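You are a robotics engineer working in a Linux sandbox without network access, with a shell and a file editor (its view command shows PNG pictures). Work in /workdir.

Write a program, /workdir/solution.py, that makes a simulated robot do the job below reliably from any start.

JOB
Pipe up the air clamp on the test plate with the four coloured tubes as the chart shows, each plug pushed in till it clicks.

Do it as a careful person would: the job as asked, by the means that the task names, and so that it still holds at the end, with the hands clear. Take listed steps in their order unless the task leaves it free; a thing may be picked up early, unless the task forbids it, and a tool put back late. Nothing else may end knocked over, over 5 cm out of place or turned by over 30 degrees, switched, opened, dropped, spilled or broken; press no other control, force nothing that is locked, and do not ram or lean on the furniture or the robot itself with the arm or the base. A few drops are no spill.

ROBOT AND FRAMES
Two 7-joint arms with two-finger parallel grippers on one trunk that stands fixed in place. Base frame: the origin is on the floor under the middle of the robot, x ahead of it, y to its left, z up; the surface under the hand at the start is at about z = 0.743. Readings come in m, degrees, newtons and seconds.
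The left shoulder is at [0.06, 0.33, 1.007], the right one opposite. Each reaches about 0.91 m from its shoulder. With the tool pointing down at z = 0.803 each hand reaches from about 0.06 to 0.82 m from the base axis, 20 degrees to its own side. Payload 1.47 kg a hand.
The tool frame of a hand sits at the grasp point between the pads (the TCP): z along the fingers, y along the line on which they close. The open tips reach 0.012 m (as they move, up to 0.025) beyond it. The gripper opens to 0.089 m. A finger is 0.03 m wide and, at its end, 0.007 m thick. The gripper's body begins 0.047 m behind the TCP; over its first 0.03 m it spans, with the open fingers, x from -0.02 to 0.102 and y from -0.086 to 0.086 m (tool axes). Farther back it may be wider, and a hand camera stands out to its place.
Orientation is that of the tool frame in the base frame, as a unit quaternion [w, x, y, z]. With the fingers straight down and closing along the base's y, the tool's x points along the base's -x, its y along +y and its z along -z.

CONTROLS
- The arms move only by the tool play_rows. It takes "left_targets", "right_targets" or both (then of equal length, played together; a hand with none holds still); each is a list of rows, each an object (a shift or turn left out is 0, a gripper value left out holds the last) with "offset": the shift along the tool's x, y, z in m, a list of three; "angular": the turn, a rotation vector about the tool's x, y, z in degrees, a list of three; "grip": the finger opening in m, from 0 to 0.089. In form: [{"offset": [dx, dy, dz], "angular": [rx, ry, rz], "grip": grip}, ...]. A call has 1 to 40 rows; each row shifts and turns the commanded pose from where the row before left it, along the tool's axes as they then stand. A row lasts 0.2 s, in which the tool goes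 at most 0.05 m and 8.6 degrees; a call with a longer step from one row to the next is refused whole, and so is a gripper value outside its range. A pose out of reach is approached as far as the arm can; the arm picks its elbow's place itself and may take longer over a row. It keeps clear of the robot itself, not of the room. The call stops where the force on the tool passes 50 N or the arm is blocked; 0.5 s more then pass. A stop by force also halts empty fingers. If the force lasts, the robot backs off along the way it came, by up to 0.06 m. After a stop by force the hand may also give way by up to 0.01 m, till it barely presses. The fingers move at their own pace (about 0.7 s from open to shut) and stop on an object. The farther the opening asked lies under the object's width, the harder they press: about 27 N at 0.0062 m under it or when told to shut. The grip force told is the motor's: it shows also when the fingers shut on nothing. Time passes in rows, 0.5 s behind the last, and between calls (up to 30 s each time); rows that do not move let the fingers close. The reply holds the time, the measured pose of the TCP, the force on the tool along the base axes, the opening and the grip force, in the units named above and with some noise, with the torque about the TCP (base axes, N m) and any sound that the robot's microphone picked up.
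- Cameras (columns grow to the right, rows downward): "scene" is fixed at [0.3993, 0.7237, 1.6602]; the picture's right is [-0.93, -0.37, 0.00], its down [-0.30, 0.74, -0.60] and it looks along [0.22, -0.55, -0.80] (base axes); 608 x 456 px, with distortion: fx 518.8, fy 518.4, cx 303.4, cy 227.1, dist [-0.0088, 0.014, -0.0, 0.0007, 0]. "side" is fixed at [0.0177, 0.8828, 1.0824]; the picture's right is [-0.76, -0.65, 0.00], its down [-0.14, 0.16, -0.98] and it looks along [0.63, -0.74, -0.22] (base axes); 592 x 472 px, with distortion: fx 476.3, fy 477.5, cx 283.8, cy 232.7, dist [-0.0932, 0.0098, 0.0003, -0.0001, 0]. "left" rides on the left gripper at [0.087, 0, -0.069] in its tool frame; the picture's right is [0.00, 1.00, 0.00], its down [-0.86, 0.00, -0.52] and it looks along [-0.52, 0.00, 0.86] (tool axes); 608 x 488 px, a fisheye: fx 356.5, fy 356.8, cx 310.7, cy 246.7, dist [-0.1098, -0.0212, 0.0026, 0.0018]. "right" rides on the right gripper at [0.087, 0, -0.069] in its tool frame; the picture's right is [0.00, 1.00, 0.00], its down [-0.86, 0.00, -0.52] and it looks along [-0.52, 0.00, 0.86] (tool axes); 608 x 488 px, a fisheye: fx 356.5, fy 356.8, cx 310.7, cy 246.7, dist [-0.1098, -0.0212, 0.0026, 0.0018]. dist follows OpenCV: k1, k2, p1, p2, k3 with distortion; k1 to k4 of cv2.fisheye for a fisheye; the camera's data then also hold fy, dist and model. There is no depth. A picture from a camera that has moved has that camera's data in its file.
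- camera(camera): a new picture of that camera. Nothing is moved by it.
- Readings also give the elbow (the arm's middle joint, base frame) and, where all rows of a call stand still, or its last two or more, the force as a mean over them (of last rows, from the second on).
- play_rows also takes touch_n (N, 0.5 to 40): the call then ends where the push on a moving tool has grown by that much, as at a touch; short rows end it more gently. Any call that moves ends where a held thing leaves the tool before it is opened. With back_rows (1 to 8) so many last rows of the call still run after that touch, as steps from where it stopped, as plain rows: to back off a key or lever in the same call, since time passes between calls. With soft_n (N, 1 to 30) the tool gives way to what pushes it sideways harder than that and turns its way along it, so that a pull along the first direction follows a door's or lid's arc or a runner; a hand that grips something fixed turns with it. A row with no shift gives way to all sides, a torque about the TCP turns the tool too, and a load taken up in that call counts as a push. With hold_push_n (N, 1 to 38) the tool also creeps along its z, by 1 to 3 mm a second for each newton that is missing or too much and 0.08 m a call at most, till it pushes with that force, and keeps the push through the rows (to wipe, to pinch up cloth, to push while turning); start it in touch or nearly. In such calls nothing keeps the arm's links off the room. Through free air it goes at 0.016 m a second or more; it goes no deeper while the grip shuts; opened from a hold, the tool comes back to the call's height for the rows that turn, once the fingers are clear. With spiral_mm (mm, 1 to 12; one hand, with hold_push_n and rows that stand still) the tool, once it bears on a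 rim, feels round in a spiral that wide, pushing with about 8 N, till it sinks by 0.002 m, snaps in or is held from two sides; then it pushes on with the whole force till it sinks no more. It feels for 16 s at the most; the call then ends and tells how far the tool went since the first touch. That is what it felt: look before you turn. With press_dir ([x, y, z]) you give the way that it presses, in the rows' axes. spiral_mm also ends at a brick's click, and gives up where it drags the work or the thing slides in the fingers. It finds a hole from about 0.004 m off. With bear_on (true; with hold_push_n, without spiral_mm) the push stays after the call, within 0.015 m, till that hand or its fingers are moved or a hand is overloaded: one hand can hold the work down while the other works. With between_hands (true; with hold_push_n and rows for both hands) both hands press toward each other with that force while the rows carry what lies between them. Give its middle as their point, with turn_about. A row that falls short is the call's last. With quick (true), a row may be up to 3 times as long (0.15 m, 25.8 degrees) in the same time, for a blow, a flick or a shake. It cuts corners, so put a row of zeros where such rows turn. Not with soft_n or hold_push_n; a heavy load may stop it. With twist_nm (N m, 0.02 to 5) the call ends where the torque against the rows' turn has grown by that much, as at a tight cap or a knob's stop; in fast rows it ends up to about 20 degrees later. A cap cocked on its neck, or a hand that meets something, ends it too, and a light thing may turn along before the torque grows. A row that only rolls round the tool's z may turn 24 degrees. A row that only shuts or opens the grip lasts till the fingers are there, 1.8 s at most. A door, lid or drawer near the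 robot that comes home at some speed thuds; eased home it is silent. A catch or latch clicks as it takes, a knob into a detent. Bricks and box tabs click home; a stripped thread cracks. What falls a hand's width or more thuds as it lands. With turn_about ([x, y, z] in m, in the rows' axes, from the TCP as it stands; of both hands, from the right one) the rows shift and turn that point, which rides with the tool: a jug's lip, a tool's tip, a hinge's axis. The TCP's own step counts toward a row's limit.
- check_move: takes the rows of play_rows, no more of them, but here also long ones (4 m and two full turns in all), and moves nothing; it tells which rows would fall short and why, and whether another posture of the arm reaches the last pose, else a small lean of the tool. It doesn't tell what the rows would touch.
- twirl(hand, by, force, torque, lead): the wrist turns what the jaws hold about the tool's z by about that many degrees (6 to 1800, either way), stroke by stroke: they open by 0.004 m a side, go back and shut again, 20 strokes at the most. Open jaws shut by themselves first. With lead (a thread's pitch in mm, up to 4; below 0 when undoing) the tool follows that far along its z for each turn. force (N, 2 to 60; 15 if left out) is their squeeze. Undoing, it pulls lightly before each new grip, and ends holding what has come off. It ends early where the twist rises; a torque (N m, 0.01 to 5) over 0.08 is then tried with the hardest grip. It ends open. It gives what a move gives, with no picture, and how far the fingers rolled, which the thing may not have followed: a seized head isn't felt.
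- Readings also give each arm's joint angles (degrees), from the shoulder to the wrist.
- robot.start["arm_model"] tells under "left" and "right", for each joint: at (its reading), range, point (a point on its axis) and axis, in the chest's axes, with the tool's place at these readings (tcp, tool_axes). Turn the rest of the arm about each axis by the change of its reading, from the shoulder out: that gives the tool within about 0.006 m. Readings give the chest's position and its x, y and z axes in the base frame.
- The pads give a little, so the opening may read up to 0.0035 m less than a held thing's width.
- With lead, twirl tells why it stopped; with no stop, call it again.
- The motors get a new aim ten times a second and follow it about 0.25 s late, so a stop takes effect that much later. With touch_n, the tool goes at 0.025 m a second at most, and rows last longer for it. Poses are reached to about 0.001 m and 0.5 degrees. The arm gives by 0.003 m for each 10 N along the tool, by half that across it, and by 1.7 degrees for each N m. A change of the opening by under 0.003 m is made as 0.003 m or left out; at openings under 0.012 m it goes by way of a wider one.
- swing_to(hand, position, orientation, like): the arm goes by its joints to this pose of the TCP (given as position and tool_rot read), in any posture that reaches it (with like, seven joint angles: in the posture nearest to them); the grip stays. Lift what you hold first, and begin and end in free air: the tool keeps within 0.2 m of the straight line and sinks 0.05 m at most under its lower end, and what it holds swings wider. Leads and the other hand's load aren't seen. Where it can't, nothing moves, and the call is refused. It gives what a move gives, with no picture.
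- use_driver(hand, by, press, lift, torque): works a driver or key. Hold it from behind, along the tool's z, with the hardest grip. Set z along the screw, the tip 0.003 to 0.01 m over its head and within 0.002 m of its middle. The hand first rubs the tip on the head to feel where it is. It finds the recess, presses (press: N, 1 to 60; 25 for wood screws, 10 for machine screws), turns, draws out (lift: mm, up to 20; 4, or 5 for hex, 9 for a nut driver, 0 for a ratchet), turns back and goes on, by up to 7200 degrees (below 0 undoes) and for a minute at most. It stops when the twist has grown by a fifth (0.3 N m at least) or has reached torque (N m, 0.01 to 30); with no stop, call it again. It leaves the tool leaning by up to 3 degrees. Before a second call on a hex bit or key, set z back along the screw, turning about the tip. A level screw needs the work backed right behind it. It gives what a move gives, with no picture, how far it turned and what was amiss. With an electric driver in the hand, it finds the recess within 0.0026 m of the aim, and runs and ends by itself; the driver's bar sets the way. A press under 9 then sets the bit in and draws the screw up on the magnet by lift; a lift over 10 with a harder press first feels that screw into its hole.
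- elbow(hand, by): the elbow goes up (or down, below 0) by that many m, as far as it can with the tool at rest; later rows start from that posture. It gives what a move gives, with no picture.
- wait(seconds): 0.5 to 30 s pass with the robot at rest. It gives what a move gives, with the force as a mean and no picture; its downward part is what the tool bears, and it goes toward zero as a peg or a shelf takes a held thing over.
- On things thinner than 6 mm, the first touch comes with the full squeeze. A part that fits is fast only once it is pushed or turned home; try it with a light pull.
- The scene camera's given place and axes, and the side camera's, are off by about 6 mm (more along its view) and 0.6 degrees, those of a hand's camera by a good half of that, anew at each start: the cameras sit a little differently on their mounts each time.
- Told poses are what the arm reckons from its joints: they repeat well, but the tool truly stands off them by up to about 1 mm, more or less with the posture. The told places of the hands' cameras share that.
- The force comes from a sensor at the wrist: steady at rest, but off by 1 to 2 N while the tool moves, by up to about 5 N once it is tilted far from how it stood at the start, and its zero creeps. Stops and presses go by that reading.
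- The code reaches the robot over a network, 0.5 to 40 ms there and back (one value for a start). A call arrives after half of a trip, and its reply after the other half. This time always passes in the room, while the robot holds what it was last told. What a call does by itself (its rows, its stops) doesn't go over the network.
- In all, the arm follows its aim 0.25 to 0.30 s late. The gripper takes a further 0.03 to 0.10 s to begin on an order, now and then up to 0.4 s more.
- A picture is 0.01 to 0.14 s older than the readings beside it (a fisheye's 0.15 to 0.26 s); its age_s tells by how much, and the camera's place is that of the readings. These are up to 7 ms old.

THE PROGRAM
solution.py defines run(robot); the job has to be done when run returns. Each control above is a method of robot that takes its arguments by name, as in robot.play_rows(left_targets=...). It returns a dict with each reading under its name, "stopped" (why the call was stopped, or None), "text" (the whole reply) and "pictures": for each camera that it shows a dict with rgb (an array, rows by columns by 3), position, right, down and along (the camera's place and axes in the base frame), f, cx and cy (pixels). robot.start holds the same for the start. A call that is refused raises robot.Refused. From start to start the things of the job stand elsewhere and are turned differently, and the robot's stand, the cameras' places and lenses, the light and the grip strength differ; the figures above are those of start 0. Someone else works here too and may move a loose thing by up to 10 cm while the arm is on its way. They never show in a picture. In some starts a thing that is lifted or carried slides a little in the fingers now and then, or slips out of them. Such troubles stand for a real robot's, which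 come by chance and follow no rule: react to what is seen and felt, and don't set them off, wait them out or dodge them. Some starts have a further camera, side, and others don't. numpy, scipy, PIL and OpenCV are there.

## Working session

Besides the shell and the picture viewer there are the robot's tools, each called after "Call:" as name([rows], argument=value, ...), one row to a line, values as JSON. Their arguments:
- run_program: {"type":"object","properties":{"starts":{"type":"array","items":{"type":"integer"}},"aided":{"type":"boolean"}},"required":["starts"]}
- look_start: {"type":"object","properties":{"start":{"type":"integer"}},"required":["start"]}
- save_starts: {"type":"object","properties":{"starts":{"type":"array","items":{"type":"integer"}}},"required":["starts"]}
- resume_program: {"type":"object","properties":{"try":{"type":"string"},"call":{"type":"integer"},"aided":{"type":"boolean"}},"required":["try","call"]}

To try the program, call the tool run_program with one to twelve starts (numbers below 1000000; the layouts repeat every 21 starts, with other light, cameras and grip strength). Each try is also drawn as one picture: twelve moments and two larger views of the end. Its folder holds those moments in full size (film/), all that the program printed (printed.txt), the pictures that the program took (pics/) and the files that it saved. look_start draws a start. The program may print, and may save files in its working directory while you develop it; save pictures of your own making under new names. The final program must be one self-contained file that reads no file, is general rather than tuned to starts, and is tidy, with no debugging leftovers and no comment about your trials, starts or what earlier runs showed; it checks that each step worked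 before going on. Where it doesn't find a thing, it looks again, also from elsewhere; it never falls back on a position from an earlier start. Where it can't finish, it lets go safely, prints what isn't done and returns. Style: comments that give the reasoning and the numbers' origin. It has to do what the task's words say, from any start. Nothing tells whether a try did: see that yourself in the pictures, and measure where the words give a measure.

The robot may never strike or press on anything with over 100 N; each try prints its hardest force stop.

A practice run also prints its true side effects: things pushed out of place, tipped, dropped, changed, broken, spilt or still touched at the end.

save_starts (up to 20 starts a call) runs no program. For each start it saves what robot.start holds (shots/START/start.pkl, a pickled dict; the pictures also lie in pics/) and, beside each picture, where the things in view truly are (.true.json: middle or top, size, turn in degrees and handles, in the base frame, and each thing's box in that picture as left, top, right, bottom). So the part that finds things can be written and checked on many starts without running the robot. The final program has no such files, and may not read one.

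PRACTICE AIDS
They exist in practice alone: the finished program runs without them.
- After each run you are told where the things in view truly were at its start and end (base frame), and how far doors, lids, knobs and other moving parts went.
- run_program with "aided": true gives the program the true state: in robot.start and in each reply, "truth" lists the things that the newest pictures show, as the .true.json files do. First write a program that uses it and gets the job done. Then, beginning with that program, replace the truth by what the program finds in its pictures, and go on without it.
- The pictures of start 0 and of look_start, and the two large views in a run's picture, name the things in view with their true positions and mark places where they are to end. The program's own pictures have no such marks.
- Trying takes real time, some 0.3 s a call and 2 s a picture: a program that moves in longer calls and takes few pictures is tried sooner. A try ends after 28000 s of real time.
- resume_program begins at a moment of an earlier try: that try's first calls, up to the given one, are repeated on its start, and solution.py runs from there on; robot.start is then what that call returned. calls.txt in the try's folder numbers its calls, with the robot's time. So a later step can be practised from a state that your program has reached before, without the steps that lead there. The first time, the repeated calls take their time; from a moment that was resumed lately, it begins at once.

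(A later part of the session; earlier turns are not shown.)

Call:
run_program(starts=[342,343,344,345,346,348,349,351,352,350,353,356])

```text
start 342: the program ran to its end; ended at 627 s after 350 calls; force stops 0; side effects: none; picture: runs/035_start342/film.png
truly, at the start (base frame, m): yellow air tube middle [0.55, -0.126, 0.75]; yellow plug middle [0.573, 0.028, 0.752], turned -9.0 degrees; yellow plug middle [0.496, -0.273, 0.752], turned 161.0 degrees; blue air tube middle [0.573, 0.257, 0.752]; blue plug middle [0.621, 0.412, 0.753], turned -158.0 degrees; blue plug middle [0.512, 0.106, 0.752], turned -17.0 degrees; red air tube middle [0.631, -0.145, 0.75]; red plug middle [0.61, 0.087, 0.752], turned 2.0 degrees; red plug middle [0.636, -0.377, 0.752], turned 172.0 degrees; green air tube middle [0.591, 0.312, 0.75]; green plug middle [0.56, 0.466, 0.752], turned 7.0 degrees; green plug middle [0.599, 0.156, 0.752], turned -174.0 degrees
truly, at the end (base frame, m): yellow air tube middle [0.569, 0.332, 0.784]; yellow plug middle [0.652, 0.275, 0.79], turned -62.0 degrees; yellow plug middle [0.652, 0.39, 0.79], turned 83.0 degrees; blue air tube middle [0.573, 0.168, 0.773]; blue plug middle [0.652, 0.225, 0.79], turned 96.0 degrees; blue plug middle [0.652, 0.1, 0.79], turned 101.0 degrees; red air tube middle [0.561, -0.111, 0.771]; red plug middle [0.652, -0.269, 0.79], turned 14.0 degrees; red plug middle [0.652, 0.05, 0.79], turned 93.0 degrees; green air tube middle [0.57, -0.054, 0.779]; green plug middle [0.652, -0.111, 0.79], turned 85.0 degrees; green plug middle [0.652, 0.0, 0.79], turned 71.0 degrees
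the chart shows yellow from M to G, blue from OUT to P, red from A to NOSE, green from B to REAR
left hand: yellow plug at [0.573 0.029 0.753] to G
left hand: yellow plug at [0.344 0.232 0.747] to M
left hand: red tube at [ 0.628 -0.059  0.749] to a better place
left hand: green plug at [0.56  0.465 0.753] to B
  that failed: a move was stopped: stopped in row 3 (left hand): the held thing left the tool; the commanded pose is now the measured one
right hand: red plug at [0.546 0.089 0.753] to NOSE
right hand: red tube at [ 0.452 -0.127  0.749] to a better place
left hand: red plug at [0.438 0.059 0.747] to a better place
left hand: red plug at [0.391 0.048 0.747] to A
left hand: blue plug at [0.521 0.104 0.753] to P
left hand: blue plug at [0.332 0.156 0.747] to OUT
left hand: green plug at [0.599 0.152 0.753] to B
right hand: green plug at [ 0.371 -0.096  0.747] to REAR
done: all eight plugs clicked in

start 343: the program ran to its end; ended at 588 s after 334 calls; force stops 0; side effects: none; picture: runs/035_start343/film.png
truly, at the start (base frame, m): yellow air tube middle [0.527, -0.246, 0.75]; yellow plug middle [0.533, -0.089, 0.752], turned -5.0 degrees; yellow plug middle [0.498, -0.4, 0.752], turned 173.0 degrees; blue air tube middle [0.591, 0.155, 0.75]; blue plug middle [0.634, 0.311, 0.752], turned -19.0 degrees; blue plug middle [0.526, 0.006, 0.753], turned 151.0 degrees; red air tube middle [0.611, -0.124, 0.75]; red plug middle [0.625, 0.107, 0.752], turned -5.0 degrees; red plug middle [0.573, -0.353, 0.752], turned 169.0 degrees; green air tube middle [0.546, 0.195, 0.751]; green plug middle [0.505, 0.347, 0.752], turned -168.0 degrees; green plug middle [0.565, 0.039, 0.753], turned -16.0 degrees
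truly, at the end (base frame, m): yellow air tube middle [0.574, 0.238, 0.775]; yellow plug middle [0.652, 0.175, 0.789], turned 100.0 degrees; yellow plug middle [0.652, 0.29, 0.79], turned 92.0 degrees; blue air tube middle [0.567, 0.061, 0.782]; blue plug middle [0.651, 0.125, 0.789], turned -80.0 degrees; blue plug middle [0.652, 0.0, 0.79], turned -94.0 degrees; red air tube middle [0.564, -0.21, 0.77]; red plug middle [0.652, -0.05, 0.79], turned -85.0 degrees; red plug middle [0.652, -0.369, 0.79], turned -100.0 degrees; green air tube middle [0.571, -0.157, 0.777]; green plug middle [0.652, -0.211, 0.79], turned 92.0 degrees; green plug middle [0.652, -0.1, 0.79], turned 89.0 degrees
the chart shows yellow from M to G, blue from OUT to P, red from A to NOSE, green from B to REAR
right hand: red plug at [ 0.574 -0.353  0.753] to NOSE
left hand: red plug at [0.469 0.001 0.753] to A
right hand: blue plug at [0.527 0.006 0.753] to P
left hand: blue plug at [0.372 0.147 0.747] to OUT
left hand: green tube at [0.567 0.222 0.749] to a better place
right hand: yellow tube at [ 0.507 -0.353  0.749] to a better place
right hand: green plug at [ 0.461 -0.267  0.753] to B
right hand: green plug at [ 0.343 -0.115  0.747] to REAR
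left hand: yellow plug at [0.505 0.155 0.753] to G
left hand: yellow plug at [0.377 0.064 0.747] to M
done: all eight plugs clicked in

start 344: the program ran to its end; ended at 665 s after 368 calls; force stops 0; side effects: none; picture: runs/035_start344/film.png
truly, at the start (base frame, m): yellow air tube middle [0.557, -0.188, 0.753]; yellow plug middle [0.49, -0.044, 0.752], turned 18.0 degrees; yellow plug middle [0.616, -0.334, 0.752], turned -150.0 degrees; blue air tube middle [0.536, 0.297, 0.75]; blue plug middle [0.515, 0.458, 0.752], turned 4.0 degrees; blue plug middle [0.534, 0.135, 0.752], turned -178.0 degrees; red air tube middle [0.556, -0.159, 0.75]; red plug middle [0.577, 0.072, 0.752], turned -2.0 degrees; red plug middle [0.511, -0.386, 0.752], turned 172.0 degrees; green air tube middle [0.629, 0.288, 0.75]; green plug middle [0.624, 0.445, 0.752], turned -2.0 degrees; green plug middle [0.612, 0.132, 0.752], turned 177.0 degrees
truly, at the end (base frame, m): yellow air tube middle [0.574, 0.328, 0.776]; yellow plug middle [0.652, 0.275, 0.79], turned 89.0 degrees; yellow plug middle [0.652, 0.39, 0.79], turned 88.0 degrees; blue air tube middle [0.568, 0.162, 0.782]; blue plug middle [0.652, 0.1, 0.79], turned -71.0 degrees; blue plug middle [0.652, 0.225, 0.79], turned 95.0 degrees; red air tube middle [0.563, -0.111, 0.773]; red plug middle [0.652, 0.05, 0.79], turned -88.0 degrees; red plug middle [0.652, -0.269, 0.79], turned -100.0 degrees; green air tube middle [0.572, -0.051, 0.78]; green plug middle [0.652, 0.0, 0.79], turned 100.0 degrees; green plug middle [0.652, -0.111, 0.79], turned -98.0 degrees; piping chart middle [0.92, -0.04, 0.873], turned -87.0 degrees
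the chart shows yellow from M to G, blue from OUT to P, red from A to NOSE, green from B to REAR
right hand: red plug at [ 0.511 -0.386  0.752] to NOSE
right hand: red tube at [ 0.336 -0.179  0.743] to a better place
  that failed: the red tube is not in the fingers
left hand: red plug at [0.378 0.068 0.746] to A
right hand: yellow tube at [ 0.59  -0.317  0.749] to a better place
left hand: green tube at [0.614 0.174 0.749] to a better place
left hand: blue plug at [0.516 0.456 0.752] to P
left hand: blue plug at [0.332 0.13  0.746] to OUT
right hand: yellow tube at [ 0.528 -0.286  0.749] to a better place
right hand: green plug at [ 0.472 -0.157  0.752] to REAR
left hand: green plug at [ 0.342 -0.081  0.746] to B
left hand: yellow plug at [ 0.491 -0.113  0.752] to M
left hand: yellow plug at [0.371 0.486 0.746] to G
done: all eight plugs clicked in

start 345: the program ran to its end; ended at 890 s after 501 calls; force stops 0; side effects: none; picture: runs/035_start345/film.png
truly, at the start (base frame, m): yellow air tube middle [0.67, -0.353, 0.75]; yellow plug middle [0.661, -0.196, 0.752], turned 0.0 degrees; yellow plug middle [0.655, -0.51, 0.752], turned 178.0 degrees; blue air tube middle [0.599, -0.044, 0.75]; blue plug middle [0.595, 0.118, 0.752], turned -2.0 degrees; blue plug middle [0.579, -0.205, 0.752], turned 176.0 degrees; red air tube middle [0.651, -0.349, 0.75]; red plug middle [0.639, -0.117, 0.752], turned 2.0 degrees; red plug middle [0.64, -0.581, 0.752], turned 176.0 degrees; green air tube middle [0.611, 0.154, 0.75]; green plug middle [0.574, 0.307, 0.752], turned 10.0 degrees; green plug middle [0.625, -0.003, 0.752], turned -172.0 degrees
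truly, at the end (base frame, m): yellow air tube middle [0.621, 0.136, 0.779]; yellow plug middle [0.702, 0.075, 0.79], turned 95.0 degrees; yellow plug middle [0.702, 0.19, 0.79], turned 91.0 degrees; blue air tube middle [0.622, -0.034, 0.773]; blue plug middle [0.702, 0.025, 0.79], turned 81.0 degrees; blue plug middle [0.702, -0.1, 0.79], turned 113.0 degrees; red air tube middle [0.612, -0.31, 0.776]; red plug middle [0.702, -0.15, 0.79], turned -82.0 degrees; red plug middle [0.702, -0.469, 0.79], turned -89.0 degrees; green air tube middle [0.619, -0.254, 0.797]; green plug middle [0.702, -0.2, 0.79], turned -91.0 degrees; green plug middle [0.702, -0.311, 0.79], turned -91.0 degrees
the chart shows yellow from M to G, blue from OUT to P, red from A to NOSE, green from B to REAR
right hand: yellow tube at [ 0.656 -0.467  0.749] to a better place
left hand: green tube at [0.622 0.154 0.749] to a better place
left hand: blue plug at [0.596 0.115 0.753] to OUT
  that failed: another tube is too near the blue plug at [0.596 0.117 0.753]
right hand: blue plug at [ 0.579 -0.204  0.753] to P
left hand: blue plug at [ 0.382 -0.071  0.747] to OUT
right hand: yellow tube at [ 0.637 -0.329  0.749] to a better place
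left hand: green tube at [0.604 0.139 0.749] to a better place
right hand: yellow tube at [ 0.598 -0.368  0.749] to a better place
left hand: yellow plug at [0.556 0.053 0.753] to G
  that failed: another tube is too near the yellow plug at [0.556 0.053 0.753]
left hand: yellow plug at [0.557 0.054 0.753] to G
  that failed: another tube is too near the yellow plug at [0.556 0.054 0.753]
left hand: yellow tube at [ 0.542 -0.144  0.749] to a better place
right hand: red plug at [ 0.64  -0.128  0.753] to A
right hand: red plug at [ 0.461 -0.505  0.747] to NOSE
left hand: green tube at [0.598 0.079 0.749] to a better place
left hand: yellow tube at [0.526 0.074 0.749] to a better place
  that failed: another tube is too near the yellow tube at [0.526 0.076 0.749]
right hand: yellow tube at [ 0.519 -0.049  0.749] to a better place
right hand: green tube at [0.58  0.08  0.749] to a better place
left hand: yellow plug at [0.581 0.245 0.753] to G
left hand: yellow plug at [0.393 0.088 0.747] to M
right hand: green plug at [ 0.525 -0.467  0.753] to B
  that failed: the green plug at [ 0.525 -0.468  0.753] cannot be taken as it lies
right hand: green plug at [ 0.528 -0.156  0.753] to B
right hand: green plug at [ 0.415 -0.099  0.747] to REAR
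done: all eight plugs clicked in

start 346: the program ran to its end; ended at 548 s after 325 calls; force stops 0; side effects: none; picture: runs/035_start346/film.png
truly, at the start (base frame, m): yellow air tube middle [0.466, -0.292, 0.75]; yellow plug middle [0.477, -0.136, 0.752], turned -7.0 degrees; yellow plug middle [0.433, -0.446, 0.752], turned 171.0 degrees; blue air tube middle [0.429, 0.226, 0.752]; blue plug middle [0.272, 0.191, 0.734], turned -91.0 degrees; blue plug middle [0.584, 0.277, 0.753], turned 111.0 degrees; red air tube middle [0.511, -0.092, 0.75]; red plug middle [0.492, 0.14, 0.752], turned 3.0 degrees; red plug middle [0.515, -0.324, 0.752], turned -178.0 degrees; green air tube middle [0.587, 0.104, 0.75]; green plug middle [0.546, 0.255, 0.752], turned 13.0 degrees; green plug middle [0.599, -0.052, 0.752], turned -174.0 degrees; piping chart middle [0.846, -0.097, 0.873], turned -91.0 degrees
truly, at the end (base frame, m): yellow air tube middle [0.519, 0.231, 0.784]; yellow plug middle [0.602, 0.175, 0.79], turned -87.0 degrees; yellow plug middle [0.602, 0.29, 0.79], turned 95.0 degrees; blue air tube middle [0.52, 0.064, 0.774]; blue plug middle [0.602, 0.0, 0.79], turned 93.0 degrees; blue plug middle [0.602, 0.125, 0.79], turned 89.0 degrees; red air tube middle [0.512, -0.21, 0.777]; red plug middle [0.602, -0.05, 0.79], turned -88.0 degrees; red plug middle [0.602, -0.369, 0.79], turned -113.0 degrees; green air tube middle [0.523, -0.161, 0.776]; green plug middle [0.602, -0.1, 0.79], turned -81.0 degrees; green plug middle [0.602, -0.212, 0.79], turned -71.0 degrees; piping chart middle [0.846, -0.097, 0.873], turned -91.0 degrees
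the chart shows yellow from M to G, blue from OUT to P, red from A to NOSE, green from B to REAR
left hand: blue plug at [0.277 0.189 0.746] to OUT
  that failed: the fingers came down on something beside the blue plug at [0.273 0.19  0.733]
right hand: blue plug at [0.276 0.189 0.746] to P
left hand: blue plug at [0.282 0.05  0.746] to OUT
left hand: green plug at [0.538 0.251 0.752] to B
right hand: green plug at [ 0.291 -0.116  0.746] to REAR
right hand: red plug at [ 0.515 -0.323  0.752] to NOSE
left hand: red plug at [ 0.333 -0.034  0.746] to A
left hand: yellow plug at [ 0.441 -0.127  0.752] to G
left hand: yellow plug at [0.293 0.147 0.746] to M
done: all eight plugs clicked in

start 348: the program ran to its end; ended at 629 s after 382 calls; force stops 0; side effects: none; picture: runs/035_start348/film.png
truly, at the start (base frame, m): yellow air tube middle [0.534, -0.298, 0.75]; yellow plug middle [0.523, -0.142, 0.752], turned 1.0 degrees; yellow plug middle [0.522, -0.455, 0.752], turned 179.0 degrees; blue air tube middle [0.623, 0.06, 0.75]; blue plug middle [0.627, 0.222, 0.752], turned -5.0 degrees; blue plug middle [0.596, -0.1, 0.752], turned 173.0 degrees; red air tube middle [0.578, -0.154, 0.75]; red plug middle [0.587, 0.079, 0.752], turned -7.0 degrees; red plug middle [0.581, -0.386, 0.752], turned -171.0 degrees; green air tube middle [0.543, 0.102, 0.75]; green plug middle [0.572, 0.257, 0.752], turned -14.0 degrees; green plug middle [0.493, -0.047, 0.752], turned 165.0 degrees
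truly, at the end (base frame, m): yellow air tube middle [0.569, 0.232, 0.784]; yellow plug middle [0.652, 0.175, 0.79], turned -89.0 degrees; yellow plug middle [0.652, 0.29, 0.79], turned 73.0 degrees; blue air tube middle [0.568, 0.063, 0.783]; blue plug middle [0.652, 0.125, 0.79], turned 91.0 degrees; blue plug middle [0.652, 0.0, 0.79], turned 91.0 degrees; red air tube middle [0.563, -0.21, 0.775]; red plug middle [0.652, -0.05, 0.789], turned -80.0 degrees; red plug middle [0.652, -0.369, 0.79], turned -102.0 degrees; green air tube middle [0.569, -0.155, 0.783]; green plug middle [0.652, -0.211, 0.79], turned 88.0 degrees; green plug middle [0.652, -0.1, 0.79], turned -119.0 degrees
the chart shows yellow from M to G, blue from OUT to P, red from A to NOSE, green from B to REAR
left hand: blue tube at [0.634 0.058 0.749] to a better place
left hand: blue tube at [0.572 0.065 0.749] to a better place
left hand: yellow plug at [ 0.524 -0.142  0.753] to G
left hand: yellow plug at [0.342 0.145 0.747] to M
right hand: green plug at [ 0.49  -0.051  0.753] to B
right hand: green plug at [ 0.346 -0.111  0.747] to REAR
right hand: red plug at [ 0.581 -0.382  0.753] to NOSE
left hand: red plug at [ 0.396 -0.025  0.747] to A
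left hand: blue plug at [0.48  0.072 0.753] to OUT
right hand: blue plug at [0.332 0.074 0.747] to P
  that failed: the fingers came down on something beside the blue plug at [0.328 0.075 0.741]
left hand: blue tube at [0.409 0.086 0.743] to a better place
right hand: blue plug at [ 0.395 -0.021  0.747] to P
  that failed: a move was stopped: stopped in row 6 (right hand): the held thing left the tool; the commanded pose is now the measured one
right hand: blue plug at [0.359 0.031 0.747] to P
done: all eight plugs clicked in

start 349: the program ran to its end; ended at 531 s after 314 calls; force stops 0; side effects: none; picture: runs/035_start349/film.png
truly, at the start (base frame, m): yellow air tube middle [0.557, -0.22, 0.75]; yellow plug middle [0.497, -0.075, 0.752], turned 19.0 degrees; yellow plug middle [0.595, -0.373, 0.752], turned -163.0 degrees; blue air tube middle [0.526, 0.164, 0.75]; blue plug middle [0.519, 0.326, 0.752], turned -1.0 degrees; blue plug middle [0.51, 0.003, 0.752], turned 177.0 degrees; red air tube middle [0.627, -0.227, 0.75]; red plug middle [0.588, 0.002, 0.752], turned 9.0 degrees; red plug middle [0.643, -0.458, 0.752], turned -178.0 degrees; green air tube middle [0.611, 0.227, 0.75]; green plug middle [0.574, 0.379, 0.752], turned 10.0 degrees; green plug middle [0.626, 0.07, 0.752], turned -171.0 degrees
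truly, at the end (base frame, m): yellow air tube middle [0.569, 0.231, 0.783]; yellow plug middle [0.652, 0.175, 0.79], turned -76.0 degrees; yellow plug middle [0.652, 0.29, 0.79], turned 89.0 degrees; blue air tube middle [0.568, 0.061, 0.782]; blue plug middle [0.652, 0.125, 0.79], turned -77.0 degrees; blue plug middle [0.652, 0.0, 0.79], turned -87.0 degrees; red air tube middle [0.56, -0.21, 0.772]; red plug middle [0.652, -0.369, 0.79], turned 76.0 degrees; red plug middle [0.652, -0.051, 0.79], turned 100.0 degrees; green air tube middle [0.574, -0.161, 0.774]; green plug middle [0.652, -0.1, 0.79], turned -77.0 degrees; green plug middle [0.652, -0.211, 0.79], turned 92.0 degrees
the chart shows yellow from M to G, blue from OUT to P, red from A to NOSE, green from B to REAR
left hand: yellow plug at [ 0.498 -0.076  0.753] to G
left hand: yellow plug at [0.345 0.197 0.747] to M
left hand: red tube at [ 0.623 -0.157  0.749] to a better place
right hand: red plug at [0.558 0.007 0.753] to NOSE
left hand: red plug at [ 0.389 -0.049  0.747] to A
left hand: green plug at [0.574 0.378 0.753] to B
right hand: green plug at [ 0.344 -0.1    0.747] to REAR
left hand: blue plug at [0.52  0.326 0.753] to OUT
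right hand: blue plug at [0.351 0.02  0.747] to P
done: all eight plugs clicked in

start 351: the program ran to its end; ended at 598 s after 350 calls; force stops 0; side effects: none; picture: runs/035_start351/film.png
truly, at the start (base frame, m): yellow air tube middle [0.519, -0.38, 0.75]; yellow plug middle [0.488, -0.226, 0.752], turned 8.0 degrees; yellow plug middle [0.527, -0.537, 0.752], turned -174.0 degrees; blue air tube middle [0.544, -0.009, 0.75]; blue plug middle [0.525, 0.152, 0.752], turned 3.0 degrees; blue plug middle [0.539, -0.171, 0.752], turned -179.0 degrees; red air tube middle [0.642, -0.389, 0.75]; red plug middle [0.634, -0.156, 0.752], turned -3.0 degrees; red plug middle [0.649, -0.622, 0.752], turned -178.0 degrees; green air tube middle [0.593, 0.128, 0.75]; green plug middle [0.594, 0.285, 0.752], turned -4.0 degrees; green plug middle [0.57, -0.027, 0.752], turned 175.0 degrees
truly, at the end (base frame, m): yellow air tube middle [0.571, 0.131, 0.777]; yellow plug middle [0.651, 0.19, 0.79], turned -102.0 degrees; yellow plug middle [0.652, 0.075, 0.79], turned -128.0 degrees; blue air tube middle [0.573, -0.034, 0.774]; blue plug middle [0.651, 0.025, 0.79], turned -124.0 degrees; blue plug middle [0.652, -0.1, 0.79], turned -107.0 degrees; red air tube middle [0.562, -0.31, 0.774]; red plug middle [0.652, -0.15, 0.79], turned -87.0 degrees; red plug middle [0.652, -0.469, 0.79], turned 178.0 degrees; green air tube middle [0.569, -0.256, 0.783]; green plug middle [0.652, -0.311, 0.79], turned -79.0 degrees; green plug middle [0.652, -0.2, 0.79], turned -106.0 degrees; piping chart middle [0.916, -0.069, 0.873], turned -92.0 degrees
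the chart shows yellow from M to G, blue from OUT to P, red from A to NOSE, green from B to REAR
left hand: green tube at [0.604 0.134 0.749] to a better place
  that failed: the green tube at [0.604 0.134 0.749] is gone or out of reach
left hand: green tube at [0.582 0.044 0.749] to a better place
right hand: blue plug at [ 0.539 -0.168  0.752] to P
left hand: blue plug at [ 0.33  -0.043  0.746] to OUT
right hand: yellow plug at [ 0.526 -0.536  0.752] to G
left hand: yellow plug at [0.35  0.16  0.746] to M
right hand: red plug at [ 0.649 -0.62   0.752] to NOSE
pressing NOSE again
right hand: red plug at [ 0.417 -0.113  0.746] to A
right hand: green plug at [ 0.482 -0.154  0.752] to B
right hand: green plug at [ 0.342 -0.213  0.746] to REAR
done: all eight plugs clicked in

start 352: the program ran to its end; ended at 520 s after 328 calls; force stops 0; side effects: none; picture: runs/035_start352/film.png
truly, at the start (base frame, m): yellow air tube middle [0.517, -0.146, 0.75]; yellow plug middle [0.43, -0.015, 0.746], turned 28.0 degrees; yellow plug middle [0.587, -0.287, 0.753], turned -113.0 degrees; blue air tube middle [0.601, 0.123, 0.75]; blue plug middle [0.537, 0.272, 0.752], turned 20.0 degrees; blue plug middle [0.643, -0.034, 0.752], turned -161.0 degrees; red air tube middle [0.55, -0.201, 0.75]; red plug middle [0.515, 0.027, 0.752], turned 17.0 degrees; red plug middle [0.54, -0.432, 0.752], turned 21.0 degrees; green air tube middle [0.693, 0.212, 0.75]; green plug middle [0.66, 0.365, 0.752], turned 10.0 degrees; green plug middle [0.7, 0.055, 0.752], turned -175.0 degrees
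truly, at the end (base frame, m): yellow air tube middle [0.619, 0.281, 0.785]; yellow plug middle [0.702, 0.225, 0.79], turned -85.0 degrees; yellow plug middle [0.702, 0.34, 0.79], turned -86.0 degrees; blue air tube middle [0.618, 0.112, 0.779]; blue plug middle [0.702, 0.05, 0.79], turned 72.0 degrees; blue plug middle [0.702, 0.175, 0.79], turned 95.0 degrees; red air tube middle [0.613, -0.16, 0.776]; red plug middle [0.702, 0.0, 0.79], turned -88.0 degrees; red plug middle [0.702, -0.319, 0.79], turned -101.0 degrees; green air tube middle [0.624, -0.11, 0.777]; green plug middle [0.702, -0.161, 0.79], turned -86.0 degrees; green plug middle [0.702, -0.05, 0.79], turned -87.0 degrees
the chart shows yellow from M to G, blue from OUT to P, red from A to NOSE, green from B to REAR
left hand: green tube at [0.686 0.278 0.749] to a better place
left hand: green tube at [0.625 0.221 0.749] to a better place
right hand: green plug at [ 0.591 -0.093  0.752] to B
right hand: green plug at [ 0.39  -0.073  0.746] to REAR
left hand: blue plug at [0.539 0.268 0.752] to P
left hand: blue plug at [0.382 0.085 0.746] to OUT
left hand: yellow plug at [ 0.429 -0.015  0.746] to G
left hand: yellow plug at [0.425 0.089 0.746] to M
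right hand: red plug at [ 0.54  -0.431  0.752] to NOSE
left hand: red plug at [0.424 0.014 0.746] to A
done: all eight plugs clicked in

start 350: the program ran to its end; ended at 859 s after 490 calls; force stops 0; side effects: none; picture: runs/035_start350/film.png
truly, at the start (base frame, m): yellow air tube middle [0.631, -0.166, 0.753]; yellow plug middle [0.656, -0.01, 0.752], turned -15.0 degrees; yellow plug middle [0.588, -0.318, 0.753], turned 169.0 degrees; blue air tube middle [0.577, 0.219, 0.75]; blue plug middle [0.577, 0.381, 0.752], turned -3.0 degrees; blue plug middle [0.554, 0.058, 0.752], turned 175.0 degrees; red air tube middle [0.651, -0.179, 0.75]; red plug middle [0.59, 0.044, 0.752], turned 20.0 degrees; red plug middle [0.674, -0.409, 0.752], turned 86.0 degrees; green air tube middle [0.676, 0.29, 0.75]; green plug middle [0.709, 0.443, 0.752], turned -15.0 degrees; green plug middle [0.622, 0.142, 0.752], turned 163.0 degrees
truly, at the end (base frame, m): yellow air tube middle [0.623, 0.292, 0.781]; yellow plug middle [0.702, 0.225, 0.79], turned 93.0 degrees; yellow plug middle [0.702, 0.34, 0.79], turned -92.0 degrees; blue air tube middle [0.62, 0.117, 0.776]; blue plug middle [0.702, 0.05, 0.79], turned 92.0 degrees; blue plug middle [0.702, 0.175, 0.79], turned 88.0 degrees; red air tube middle [0.613, -0.16, 0.773]; red plug middle [0.702, 0.0, 0.79], turned -81.0 degrees; red plug middle [0.702, -0.319, 0.79], turned 97.0 degrees; green air tube middle [0.619, -0.106, 0.783]; green plug middle [0.702, -0.161, 0.79], turned 77.0 degrees; green plug middle [0.702, -0.05, 0.79], turned -95.0 degrees
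the chart shows yellow from M to G, blue from OUT to P, red from A to NOSE, green from B to REAR
right hand: yellow tube at [ 0.636 -0.186  0.749] to a better place
left hand: green tube at [0.643 0.199 0.749] to a better place
left hand: green tube at [0.651 0.288 0.749] to a better place
left hand: blue tube at [0.566 0.299 0.749] to a better place
right hand: red plug at [0.59  0.043 0.753] to NOSE
  that failed: a move was stopped: stopped in row 6 (right hand): the held thing left the tool; the commanded pose is now the measured one
right hand: red tube at [ 0.634 -0.153  0.749] to a better place
right hand: blue plug at [ 0.484 -0.308  0.747] to a better place
right hand: red plug at [ 0.594 -0.47   0.753] to NOSE
left hand: red plug at [0.427 0.02  0.747] to A
left hand: blue tube at [ 0.514 -0.156  0.749] to a better place
right hand: green plug at [0.579 0.125 0.753] to B
  that failed: the green plug at [0.581 0.125 0.753] cannot be taken as it lies
left hand: green tube at [0.596 0.281 0.749] to a better place
left hand: yellow tube at [0.557 0.006 0.749] to a better place
left hand: yellow plug at [0.595 0.404 0.753] to G
left hand: yellow plug at [0.394 0.22  0.747] to M
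  that failed: the yellow plug has slid in the fingers
left hand: yellow plug at [0.43  0.267 0.747] to M
  that failed: the fingers came down on something beside the yellow plug at [0.429 0.268 0.747]
left hand: yellow plug at [0.426 0.265 0.747] to M
right hand: green plug at [ 0.536 -0.325  0.753] to B
right hand: green plug at [ 0.392 -0.054  0.747] to REAR
left hand: blue plug at [0.516 0.394 0.753] to P
left hand: blue plug at [0.383 0.091 0.747] to OUT
done: all eight plugs clicked in

start 353: the program ran to its end; ended at 622 s after 361 calls; force stops 0; side effects: none; picture: runs/035_start353/film.png
truly, at the start (base frame, m): yellow air tube middle [0.628, -0.204, 0.752]; yellow plug middle [0.653, -0.049, 0.759], turned -165.0 degrees; yellow plug middle [0.626, -0.361, 0.752], turned -6.0 degrees; blue air tube middle [0.618, 0.148, 0.75]; blue plug middle [0.645, 0.308, 0.752], turned -13.0 degrees; blue plug middle [0.575, -0.009, 0.752], turned 168.0 degrees; red air tube middle [0.683, -0.202, 0.75]; red plug middle [0.639, 0.025, 0.753], turned 21.0 degrees; red plug middle [0.698, -0.434, 0.752], turned -175.0 degrees; green air tube middle [0.657, 0.288, 0.756]; green plug middle [0.539, 0.391, 0.752], turned 51.0 degrees; green plug middle [0.792, 0.207, 0.752], turned -123.0 degrees
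truly, at the end (base frame, m): yellow air tube middle [0.624, 0.238, 0.774]; yellow plug middle [0.702, 0.175, 0.79], turned 95.0 degrees; yellow plug middle [0.702, 0.29, 0.79], turned 90.0 degrees; blue air tube middle [0.622, 0.067, 0.772]; blue plug middle [0.702, 0.125, 0.79], turned 94.0 degrees; blue plug middle [0.702, 0.0, 0.79], turned -110.0 degrees; red air tube middle [0.614, -0.21, 0.77]; red plug middle [0.702, -0.05, 0.79], turned -82.0 degrees; red plug middle [0.702, -0.369, 0.79], turned -92.0 degrees; green air tube middle [0.62, -0.157, 0.776]; green plug middle [0.702, -0.211, 0.79], turned 93.0 degrees; green plug middle [0.702, -0.1, 0.79], turned 87.0 degrees; piping chart middle [0.93, 0.043, 0.873], turned -93.0 degrees
the chart shows yellow from M to G, blue from OUT to P, red from A to NOSE, green from B to REAR
right hand: yellow tube at [ 0.616 -0.206  0.749] to a better place
left hand: green tube at [0.608 0.324 0.749] to a better place
left hand: yellow plug at [ 0.616 -0.068  0.753] to G
left hand: yellow plug at [0.407 0.113 0.747] to M
right hand: red tube at [ 0.682 -0.155  0.749] to a better place
right hand: red plug at [0.623 0.024 0.753] to A
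right hand: red plug at [ 0.451 -0.398  0.747] to NOSE
left hand: green tube at [0.54  0.188 0.749] to a better place
right hand: blue plug at [ 0.578 -0.008  0.753] to P
left hand: blue plug at [0.383 0.034 0.747] to OUT
right hand: green plug at [ 0.513 -0.262  0.753] to B
right hand: green plug at [ 0.392 -0.126  0.747] to REAR
done: all eight plugs clicked in

start 356: the program ran to its end; ended at 610 s after 348 calls; force stops 0; side effects: none; picture: runs/035_start356/film.png
truly, at the start (base frame, m): yellow air tube middle [0.639, -0.332, 0.752]; yellow plug middle [0.569, -0.193, 0.753], turned -117.0 degrees; yellow plug middle [0.672, -0.485, 0.752], turned 13.0 degrees; blue air tube middle [0.636, 0.019, 0.753]; blue plug middle [0.554, 0.157, 0.752], turned 29.0 degrees; blue plug middle [0.687, -0.135, 0.752], turned -159.0 degrees; red air tube middle [0.607, -0.313, 0.75]; red plug middle [0.571, -0.083, 0.752], turned 9.0 degrees; red plug middle [0.619, -0.545, 0.752], turned 176.0 degrees; green air tube middle [0.629, 0.116, 0.75]; green plug middle [0.605, 0.269, 0.752], turned 11.0 degrees; green plug middle [0.605, -0.036, 0.752], turned 167.0 degrees
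truly, at the end (base frame, m): yellow air tube middle [0.619, 0.131, 0.783]; yellow plug middle [0.702, 0.075, 0.79], turned -87.0 degrees; yellow plug middle [0.702, 0.19, 0.79], turned 92.0 degrees; blue air tube middle [0.62, -0.041, 0.779]; blue plug middle [0.702, 0.026, 0.79], turned -94.0 degrees; blue plug middle [0.702, -0.1, 0.79], turned -91.0 degrees; red air tube middle [0.611, -0.309, 0.78]; red plug middle [0.702, -0.15, 0.79], turned -87.0 degrees; red plug middle [0.702, -0.469, 0.79], turned -92.0 degrees; green air tube middle [0.62, -0.255, 0.778]; green plug middle [0.702, -0.311, 0.79], turned 93.0 degrees; green plug middle [0.702, -0.2, 0.79], turned -105.0 degrees; piping chart middle [0.938, -0.152, 0.873], turned -87.0 degrees
the chart shows yellow from M to G, blue from OUT to P, red from A to NOSE, green from B to REAR
left hand: blue plug at [0.555 0.156 0.752] to OUT
right hand: blue plug at [ 0.383 -0.011  0.746] to P
right hand: yellow tube at [ 0.653 -0.33   0.749] to a better place
right hand: yellow tube at [ 0.592 -0.314  0.749] to a better place
right hand: green plug at [ 0.638 -0.039  0.752] to B
right hand: green tube at [ 0.527 -0.055  0.749] to a better place
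right hand: green plug at [ 0.443 -0.326  0.746] to REAR
right hand: red plug at [ 0.459 -0.107  0.746] to NOSE
right hand: red plug at [ 0.445 -0.126  0.746] to A
left hand: yellow plug at [0.472 0.205 0.746] to G
left hand: yellow plug at [0.393 0.09  0.746] to M
done: all eight plugs clicked in
```

```bash
cd /workdir; sed -n 420,820p solution.py
```

```text
    def misfits(x, found, blur):
        errors = []
        for view, pixels, (own, yellow), scale in found:
            colour, brass = drawn(view, pixels, x, 0.5 + blur * scale)
            error = [own - colour - BRASS * brass] if guess.colour == "yellow" else [own - colour, yellow - BRASS * brass]
            errors.append(np.concatenate(error) * 25.0 / np.sqrt(len(pixels)))
        return np.concatenate(errors + [prior(x[:3], x[3], x[4])])

    plug, x = guess, np.r_[guess.point, guess.yaw, guess.pitch]
    for margin, blur in ((0.007, 0.0008), (0.003, 0.0)):
        found = regions(plug, margin)
        if len(found) < len(views):
            return Hold(guess.colour, guess.point, guess.yaw, guess.pitch)
        steps = np.array([0.001, 0.001, 0.001, 2.0, 2.0])
        x = x + steps * least_squares(lambda d: misfits(x + steps * d, found, blur), np.zeros(5),
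                                      ftol=1e-3, max_nfev=15).x
        plug = Hold(guess.colour, x[:3], x[3], x[4])
    overlaps = []
    for view, pixels, (own, _), scale in found:
        colour, brass = drawn(view, pixels, x, 0.5)
        colour = colour + BRASS * brass * (guess.colour == "yellow")
        overlaps.append(np.minimum(own, colour).sum() / (np.maximum(own, colour).sum() + 1e-6))
    plug.quality = min(overlaps)
    return plug


# Where (along, across, in mm from its middle) a lying plug shows its own colour or not, and how much
# each group of points counts: sleeve, tube, beside the sleeve, beside the tube, ahead of the tip.
PLUG_PATTERN = [([(s, t) for s in (-16, -11, -6, -1) for t in (-4, 4)], 1.0),
                ([(s, 0) for s in (-28, -35, -42)], 0.4),
                ([(s, t) for s in (-17, -10, -3) for t in (-11, 11)], -0.5),
                ([(s, t) for s in (-33, -40) for t in (-8, 8)], -0.5),
                ([(s, t) for s in (30, 36) for t in (-4, 0, 4)], -1.5)]
BRASS_PATTERN = [([(6, -3), (6, 3), (12, 0), (17, 0)], 0.4)]
TUBE_PATTERN = [([(s, 0) for s in range(-20, 21, 5)], 1.0),
                ([(s, t) for s in (-20, -10, 0, 10, 20) for t in (-7, 7)], -1.0)]


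class Map:
    """A view's colours painted on the plane in which lying tubes have their middle."""
    STEP = 0.0015
    CORNER = np.array([-0.42, -0.60, PLATE_W + 0.005])
    SHAPE = (360, 800)      # short of the chart's coloured lines and of the bench's brown ends

    def __init__(self, view, plate):
        self.view, self.plate = view, plate
        self.colour = {name: view.flatten(values * view.open, plate.to_base(self.CORNER), plate.axes[1] * self.STEP,
                                          plate.axes[0] * self.STEP, self.SHAPE) for name, values in view.colour.items()}

    def points(self, cells):
        return self.plate.to_base(self.CORNER + np.c_[cells * self.STEP, np.zeros(len(cells))])

    def match(self, name, cells, pattern):
        """The pattern's score at each cell, for each of 48 headings."""
        turns = np.exp(1j * np.radians(np.arange(48) * 7.5))
        score = 0.0
        for points, weight in pattern:
            z = (cells @ [1, 1j])[:, None, None] + turns[:, None] * (np.array(points) @ [1, 1j]) * 0.001 / self.STEP
            score = score + weight * sample(self.colour[name], np.stack([z.imag, z.real], -1)).mean(-1)
        return score

    def cells(self, chosen, near, within):
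        cells = np.argwhere(chosen)
        if near is not None:
            cells = cells[np.linalg.norm((self.points(cells) - near)[:, :2], axis=1) < within]
        return cells

    def best(self, name, cells, score, least, apart, is_plug):
        """The best matches that lie at least some way apart."""
        holds, points, peaks = [], self.points(cells), score.max(1)
        while peaks.max() > least:
            k = peaks.argmax()
            holds.append(Hold(name, points[k], self.plate.yaw + 7.5 * score[k].argmax(), 0.0, is_plug, peaks[k]))
            peaks[np.linalg.norm(points - points[k], axis=1) < apart] = -np.inf
        return holds

    def plugs(self, name, near=None, within=0.0):
        thick = (cv2.blur(self.colour[name], (6, 6)) > 0.72).astype(np.uint8)     # a tube alone is too thin
        cells = self.cells(cv2.dilate(thick, np.ones((9, 9), np.uint8)), near, within)
        cells = cells[cells.sum(1) % 2 == 0]
        if not len(cells):
            return []
        score = self.match(name, cells, PLUG_PATTERN) + self.match("yellow", cells, BRASS_PATTERN)
        # A plug scores 1.1 to 1.5, a bare tube end under 1; for yellow the brass points add 0.2 to both.
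        return self.best(name, cells, score, 1.22 if name == "yellow" else 1.04, 0.04, True)[:3]

    def spots(self, name, near=None, within=0.0):
        """Places where the tube runs straight enough to be taken."""
        cells = self.cells(cv2.blur(self.colour[name], (3, 3)) > 0.55, near, within)
        if not len(cells):
            return []
        spots = self.best(name, cells, self.match(name, cells, TUBE_PATTERN), 0.5, 0.015, False)
        for spot in spots:
            height = self.plate.floor(spot.point) + TUBE_R
            spot.point = self.view.on_plane(self.view.project(spot.point), UP * height, UP)
        return spots


def lying_plug(view, guess, plate):
    """A plug as one view shows it, if it lies on the plate or the bench."""
    height = plate.floor(guess.point) + PLUG_R
    start = Hold(guess.colour, view.on_plane(view.project(guess.point), UP * height, UP), guess.yaw)
    return fit_plug([view], start, lambda point, yaw, pitch: [(point[2] - height) / 0.0003, pitch / 1.0])


def held_plug(view, colour, in_hand):
    """The plug between the fingers.  One view cannot tell how far away it is: that is taken from the grasp."""
    gripped = view.at[:3] + axes(view.at) @ in_hand
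    ray = unit(gripped - view.place)
    return fit_plug([view], Hold(colour, gripped, view.at[3]), lambda point, yaw, pitch: [
        (point - gripped) @ ray / 0.0005, wrap(yaw - view.at[3]) / 0.5, pitch / 20.0], "past_hand")


def crossing(views, pixels):
    """The point that lies nearest to the rays through one pixel of each view."""
    across = [np.eye(3) - np.outer(d, d) for d in (view.rays(pixel) for view, pixel in zip(views, pixels))]
    return np.linalg.solve(sum(across), sum(a @ view.place for a, view in zip(across, views)))


def plug_from(views, guesses, plate):
    """A plug as two views show it.  It may be off the bench: on a tube, or past the bench's edge."""
    point = crossing(views, [view.project(guess.point) for view, guess in zip(views, guesses)])
    start = Hold(guesses[-1].colour, point, guesses[-1].yaw)
    return fit_plug(views, start, lambda point, yaw, pitch: [pitch / 30.0])


# ---------------------------------------------------------------- planning the hands' paths
TILT = 5.0              # with the fingers leaning forward this much, the hand's front clears the gauge
IN_HAND = np.array([-0.010, 0.0, 0.0213])   # a held plug's middle: its collar just ahead of the fingers
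STAND_OFF = 0.030       # from the tip to the port, where both show between the fingers
HOVER = 0.045           # over a hold, for the last look at it
TRAVEL_Z = 0.96         # fingertips 35 mm over the tallest part, the gauge
REACH = 0.638           # upper arm and forearm are 0.649 long together
WRIST_SLACK = 20.0      # how far a swing of the elbow carries the yaw past the last joint's stops


def shoulder(hand):
    return np.array([0.06, 0.33 * SIDE[hand], 1.007])


def stretch(hand, path):
    """From the shoulder to the wrist, which lies 0.247 behind the TCP and 0.076 beside the tool's axis."""
    z = axes(path)[..., 2]
    arm = path[..., :3] - 0.247 * z - shoulder(hand)
    along = (arm * z).sum(-1)
    return np.hypot(along, np.sqrt((arm * arm).sum(-1) - along ** 2) - 0.076)


def twist(hand, path):
    """The yaw counted from the arm's own bearing.  The last joint allows 5 to 355 degrees."""
    return path[..., 3] - bearing((path[..., :3] - shoulder(hand)).T)


def windings(hand, path):
    """The path with those whole turns added to its yaw that the wrist can follow."""
    paths = [path + [0.0, 0.0, 0.0, 360.0 * k, 0.0, 0.0] for k in range(-2, 3)]
    return [path for path in paths if np.abs(twist(hand, path) - 180.0).max() <= 180.0 + WRIST_SLACK]


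def strain(hand, path):
    """0 for an easy path, about 1 near the arm's limits, and infinite past them."""
    far, turned = stretch(hand, path).max(), np.abs(twist(hand, path) - 180.0).max() - 180.0
    if far > REACH or turned > WRIST_SLACK:
        return np.inf
    return max(far - 0.61, 0.0) / 0.03 + max(turned + 5.0, 0.0) / 25.0


def eased(hand, at, margin=20.0):
    """A pose that need not be exact, drawn in and turned until it is easy for the arm."""
    at = at.copy()
    while stretch(hand, at) > 0.615 and np.linalg.norm((at[:3] - shoulder(hand))[:2]) > 0.25:
        at[:2] += 0.005 * unit((shoulder(hand) - at[:3])[:2])
    turned = twist(hand, at)
    at[3] += np.clip(turned, margin, 360.0 - margin) - turned
    return at


def holding(point, yaw, tilt=TILT, in_hand=IN_HAND):
    """The hand's pose that has a held plug's middle at the point."""
    at = pose(point, yaw, tilt)
    return moved(at, -axes(at) @ in_hand)


def grasp_pose(hold):
    """Jaws across the plug or the tube.  A tube is taken upright, with the tips 3 mm below its middle.
    At a plug that droops over the bench's edge the fingers lean less, or their heels would stop them."""
    if hold.is_plug:
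        return holding(hold.point, hold.yaw, hold.pitch + np.clip(TILT + hold.pitch / 2.0, 2.0, TILT))
    return pose(hold.point + UP * (FINGERTIP - TUBE_R), hold.yaw)


def clear_above(plate, at, opening):
    """Whether the hand can come straight down to this pose with 4 mm to spare."""
    return all(plate.clearance(moved(at, UP * up), plate.obstacles, opening) > 0.004 for up in (0.0, 0.03, 0.06, 0.10, 0.14))


def fits(plate, at):
    """Whether the open hand can go down to this grasp, with no finger on the plate's rim while the
    thing lies lower, on the bench."""
    return plate.to_plate(at[:3])[0] < 0.03 and plate.clearance(at, RIM) > 0.0015 and clear_above(plate, at, OPEN)


def rake_path(plate, hold, side, to):
    """For what lies too near the fixtures or the rim to be gripped: the shut fingers come down behind
    it, side on and if need be leaning away, and draw it out to u = to.  None where they do not fit."""
    slant = abs(np.tan(np.radians(hold.yaw - plate.yaw - 90.0)))
    # The fingers are 14 mm by 30 mm; 6 mm are left between them and the thing.
    behind = hold.point + (0.013 + (PLUG_R if hold.is_plug else TUBE_R) + 0.015 * slant) * plate.axes[0]
    for lean in (0.0, 25.0):
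        down = pose([*behind[:2], plate.origin[2] + PLATE_W + 0.003], plate.yaw + 90.0 * side, 0.0, -lean * side)
        down = moved(down, -FINGERTIP * axes(down)[:, 2])
        if clear_above(plate, down, 0.0):
            return np.array([down, moved(down, (to - plate.to_plate(behind)[0]) * plate.axes[0])])
    return None


def before_port(plate, port, gap):
    """Where a plug's middle is when its tip is a gap before the port."""
    return plate.port(port) - (gap + TIP) * plate.axes[0]


def tail_end(plate, colour, port, angle):
    """The free plug of a tube that is plugged in at one end and trails towards the robot, at an angle
    to the left.  The more it curves, the nearer its end stays."""
    reach = (SPAN[colour] - 0.012) * (1.0 - 0.1 * np.radians(angle) ** 2)
    point = before_port(plate, port, -0.012) + reach * heading(plate.yaw + 180.0 - angle)
    point[2] = plate.floor(point) + PLUG_R
    return Hold(colour, point, plate.yaw + 180.0 - 1.2 * angle)


def tail_angles(colour):
    """Angles at which a trailing tube's free plug rests on the bare bench between the plate's rim and
    the bench's edge, where no other tube lies, and the shortfall in that."""
    plate = Plate(np.zeros(3), 0.0)
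    best = min(range(90), key=lambda angle: abs(tail_end(plate, colour, "A", angle).point[0] + 0.273))
    options = [(best, 0.0)] + [(best / 2.0, 0.3)] * (SPAN[colour] < 0.35)
    return [(side * angle, cost) for angle, cost in options for side in (1.0, -1.0)]


def first_path(plate, hand, grasp, end, colour, port, angle, among_loops):
    """Lift the tube by one plug until it hangs free, turn it, lay its tail down at the angle and come to
    the end pose.  Gives the path, and a cost for how far the arm falls short of laying the tail so."""
    # The tail lands just past the rim: beyond the other tubes, and so far from the bench's edge that
    # the tube stays on the bench if it slips out of the fingers.
    _, v, w = plate.to_plate(tail_end(plate, colour, port, angle).point)
    landing = plate.to_base([PLATE[0] - 0.025, v, w])
    # From a level plug the tube hangs down to 0.055 less than its span and 0.145 behind the hand.
    height, yaw = plate.origin[2] + PLATE_W + SPAN[colour] - 0.02, end[3] - angle
    for _ in range(2):      # the wrist may not turn that far
        wanted = holding([*(landing + 0.13 * heading(yaw))[:2], height], yaw, 20.0)
        top = eased(hand, wanted, -8.0)
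        yaw = top[3]
    # While it turns, the tube's middle stays over the plate: clear of the fixtures and of the edge.
    # Its end has to pass over any loops, which stand up to 0.05 high.
    turning, high = [], moved(top, UP * 0.05 * among_loops)
    for t in np.linspace(0.0, 1.0, int(abs(top[3] - grasp[3]) / 25.0) + 3)[:-1]:
        at = grasp + t * (top - grasp)
        u = -0.14 + 0.06 * np.cos(np.radians(at[3] - plate.yaw))
        at[:3] += (u - plate.to_plate(at[:3])[0]) * plate.axes[0]
        turning.append(eased(hand, pose([*at[:2], high[2]], at[3], TILT), -8.0))
    turning.append(eased(hand, high, -8.0))
    # The tail's end stays where it lands if the hand comes down on a circle about it.
    laying = []
    for t in np.linspace(0.0, 1.0, 7)[1:-1]:
        at = top + t * (end - top)
        at[3] = end[3] - (1.0 - t ** 3) * angle
        radius = (1.0 - t) * np.linalg.norm(top[:3] - landing) + t * np.linalg.norm(end[:3] - landing)
        at[:3] = landing + radius * unit(at[:3] - landing)
        at[:3] -= max(plate.to_plate(at[:3] - end[:3] + plate.origin)[0] + 0.04 * (1.0 - t), 0.0) * plate.axes[0]
        laying.append(pose(at[:3], eased(hand, at, -8.0)[3], at[4]))
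    short = np.linalg.norm(top[:3] - wanted[:3])
    cost = short / 0.03 + ((end[3] - angle - yaw) / 50.0) ** 2 if short < 0.07 else np.inf
    return np.array([grasp, moved(grasp, UP * 0.04), *turning, top, *laying, end]), cost


def second_path(plate, plug, first, second):
    """Bend a tube that is plugged in at one end into a U: the free plug goes round the first one on a
    shrinking radius, so the tube never pulls at it.  The path begins with the grasp."""
    pivot = before_port(plate, first, 0.009)      # where the tube leaves the first plug
    side = np.sign(PORT_V[second] - PORT_V[first])

    def polar(point, axis):
        arm = point + SLEEVE[0][0] * axis - pivot
        return np.array([np.linalg.norm(arm[:2]), wrap(plate.yaw + 180.0 - bearing(arm)), arm[2]])

    a, b = polar(plug.point, plug.axis), polar(before_port(plate, second, STAND_OFF), plate.axes[0])
    likely = plate.yaw + 180.0 - 1.5 * a[1]
    yaws = likely + wrap(plug.yaw - likely), plate.yaw + 180.0 - 180.0 * side
    path = [pose(grasp_pose(plug)[:3], yaws[0], grasp_pose(plug)[4])]
    for t in np.linspace(0.0, 1.0, 11):
        yaw = yaws[0] + t * (yaws[1] - yaws[0])
        slack = 0.012 * (1.0 - t)
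        radius = a[0] + (b[0] - a[0]) * (1.0 - (1.0 - t) ** 1.3) - slack
        point = pivot + radius * heading(plate.yaw + 180.0 - a[1] - t * (b[1] - a[1]))
        point += UP * 0.035 * (1.0 - t ** 4)      # over the loops that are there already
        path.append(holding(point - SLEEVE[0][0] * heading(yaw), yaw))


# ---------------------------------------------------------------- moving the arms
class Trouble(Exception):
    """A step did not work; the message says how."""


def rows_along(path, step, turn):
    """Rows for play_rows that lead through a list of poses, with no row longer than step or turn."""
    poses = [path[0]]
    for a, b in zip(path, path[1:]):
        n = int(max(np.linalg.norm(b[:3] - a[:3]) / step, np.linalg.norm(b[3:] - a[3:]) / turn)) + 1
        poses += [a + (b - a) * (k + 1) / n for k in range(n)]
    return [{"offset": ((b[:3] - a[:3]) @ axes(a)).tolist(),
             "angular": Rotation.from_matrix(axes(a).T @ axes(b)).as_rotvec(degrees=True).tolist()}
            for a, b in zip(poses, poses[1:])]


class Rig:
    """The two arms, with their latest readings."""

    def __init__(self, robot):
        self.robot, self.now = robot, dict(robot.start)
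        self.seats, self.mounts = {}, {hand: np.zeros(6) for hand in HANDS}
        self.sounds = []

    def call(self, tool, **arguments):
        try:
            reply = getattr(self.robot, tool)(**arguments)
        except self.robot.Refused as refusal:
            raise Trouble(f"{tool} was refused: {refusal}") from refusal
        self.now.update(reply)
        self.sounds += [line for line in reply["text"].splitlines() if line.startswith("heard")]
        return reply

    def heard(self, sound, forget=True):
        """Whether the microphone has picked up this sound since it was last forgotten."""
        found = any(sound in line for line in self.sounds)
        if forget:
            self.sounds = [line.replace(sound, "") for line in self.sounds]
        return found

    def width(self, hand):
        return self.now[hand + "_width"]

    def force(self, hand):
        return np.array(self.now[hand + "_wrist_force"])

    def at(self, hand):
        """The hand's pose.  Its last joint stops where the yaw equals the arm's own bearing, so the
        yaw is counted from there: 0 to 360 degrees more than that bearing."""
        point, (w, x, y, z) = np.array(self.now[hand + "_position"]), self.now[hand + "_tool_rot"]
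        turn = Rotation.from_matrix(Rotation.from_quat([x, y, z, w]).as_matrix() * [-1.0, 1.0, -1.0])
        yaw, pitch, roll = turn.as_euler("ZYX", degrees=True)
        near = bearing(point - shoulder(hand)) + 180.0 + SIDE[hand] * self.now[hand + "_joint angles"][6]
        return pose(point, near + wrap(yaw - near), -pitch, roll)

    def wound(self, hand, to):
        """The pose, wound the way that is nearest to how the wrist stands."""
        now = self.at(hand)[3]
        return min(windings(hand, to[None]), key=lambda path: abs(path[0, 3] - now))[0]

    def play(self, paths, step=0.045, turn=8.0, grip=None, rest=0, **options):
        """Move one or both hands through lists of poses.  Gives the last reply."""
        rows = {hand: rows_along([self.at(hand), *path], step, turn) for hand, path in paths.items()}
        count = max(map(len, rows.values())) + rest
        for hand in rows:
            rows[hand] += [{}] * (count - len(rows[hand]))
            if grip is not None:
                rows[hand][0]["grip"] = grip
        for k in range(0, count, 40):
            reply = self.call("play_rows", **{hand + "_targets": rows[hand][k:k + 40] for hand in rows}, **options)
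            if reply["stopped"]:
                break
        return reply

    def go(self, paths, **options):
        """Move through free air, and make sure that the hands got there."""
        for _ in range(2):
            reply = self.play(paths, **options)
            if reply["stopped"]:
                raise Trouble("a move was stopped: " + reply["stopped"])
            errors = np.abs([self.at(hand) - path[-1] for hand, path in paths.items()])
            if errors[:, :3].max() < 0.006 and errors[:, 3:].max() < 2.5:
                return
            paths = {hand: path[-1:] for hand, path in paths.items()}
        raise Trouble("a pose was out of reach")

    def settle(self, hand, to):
        """The joints stick by a millimetre or two: step again until the reading agrees."""
        for _ in range(3):
            if np.linalg.norm(self.at(hand)[:3] - to[:3]) < 0.0005:
                break
            self.go({hand: [to]}, step=0.012)

    def nudge(self, hand, by):
        """Shift the arm's aim, which under a load lies ahead of the hand, and rest for a steady force."""
        count = int(np.linalg.norm(by) / 0.0015) + 1
        rows = [{"offset": (by @ axes(self.at(hand)) / count).tolist()}] * count
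        return self.call("play_rows", **{hand + "_targets": rows + [{}] * 3})

    def grip(self, hand, width):
        self.call("play_rows", **{hand + "_targets": [{"grip": width}]})
```

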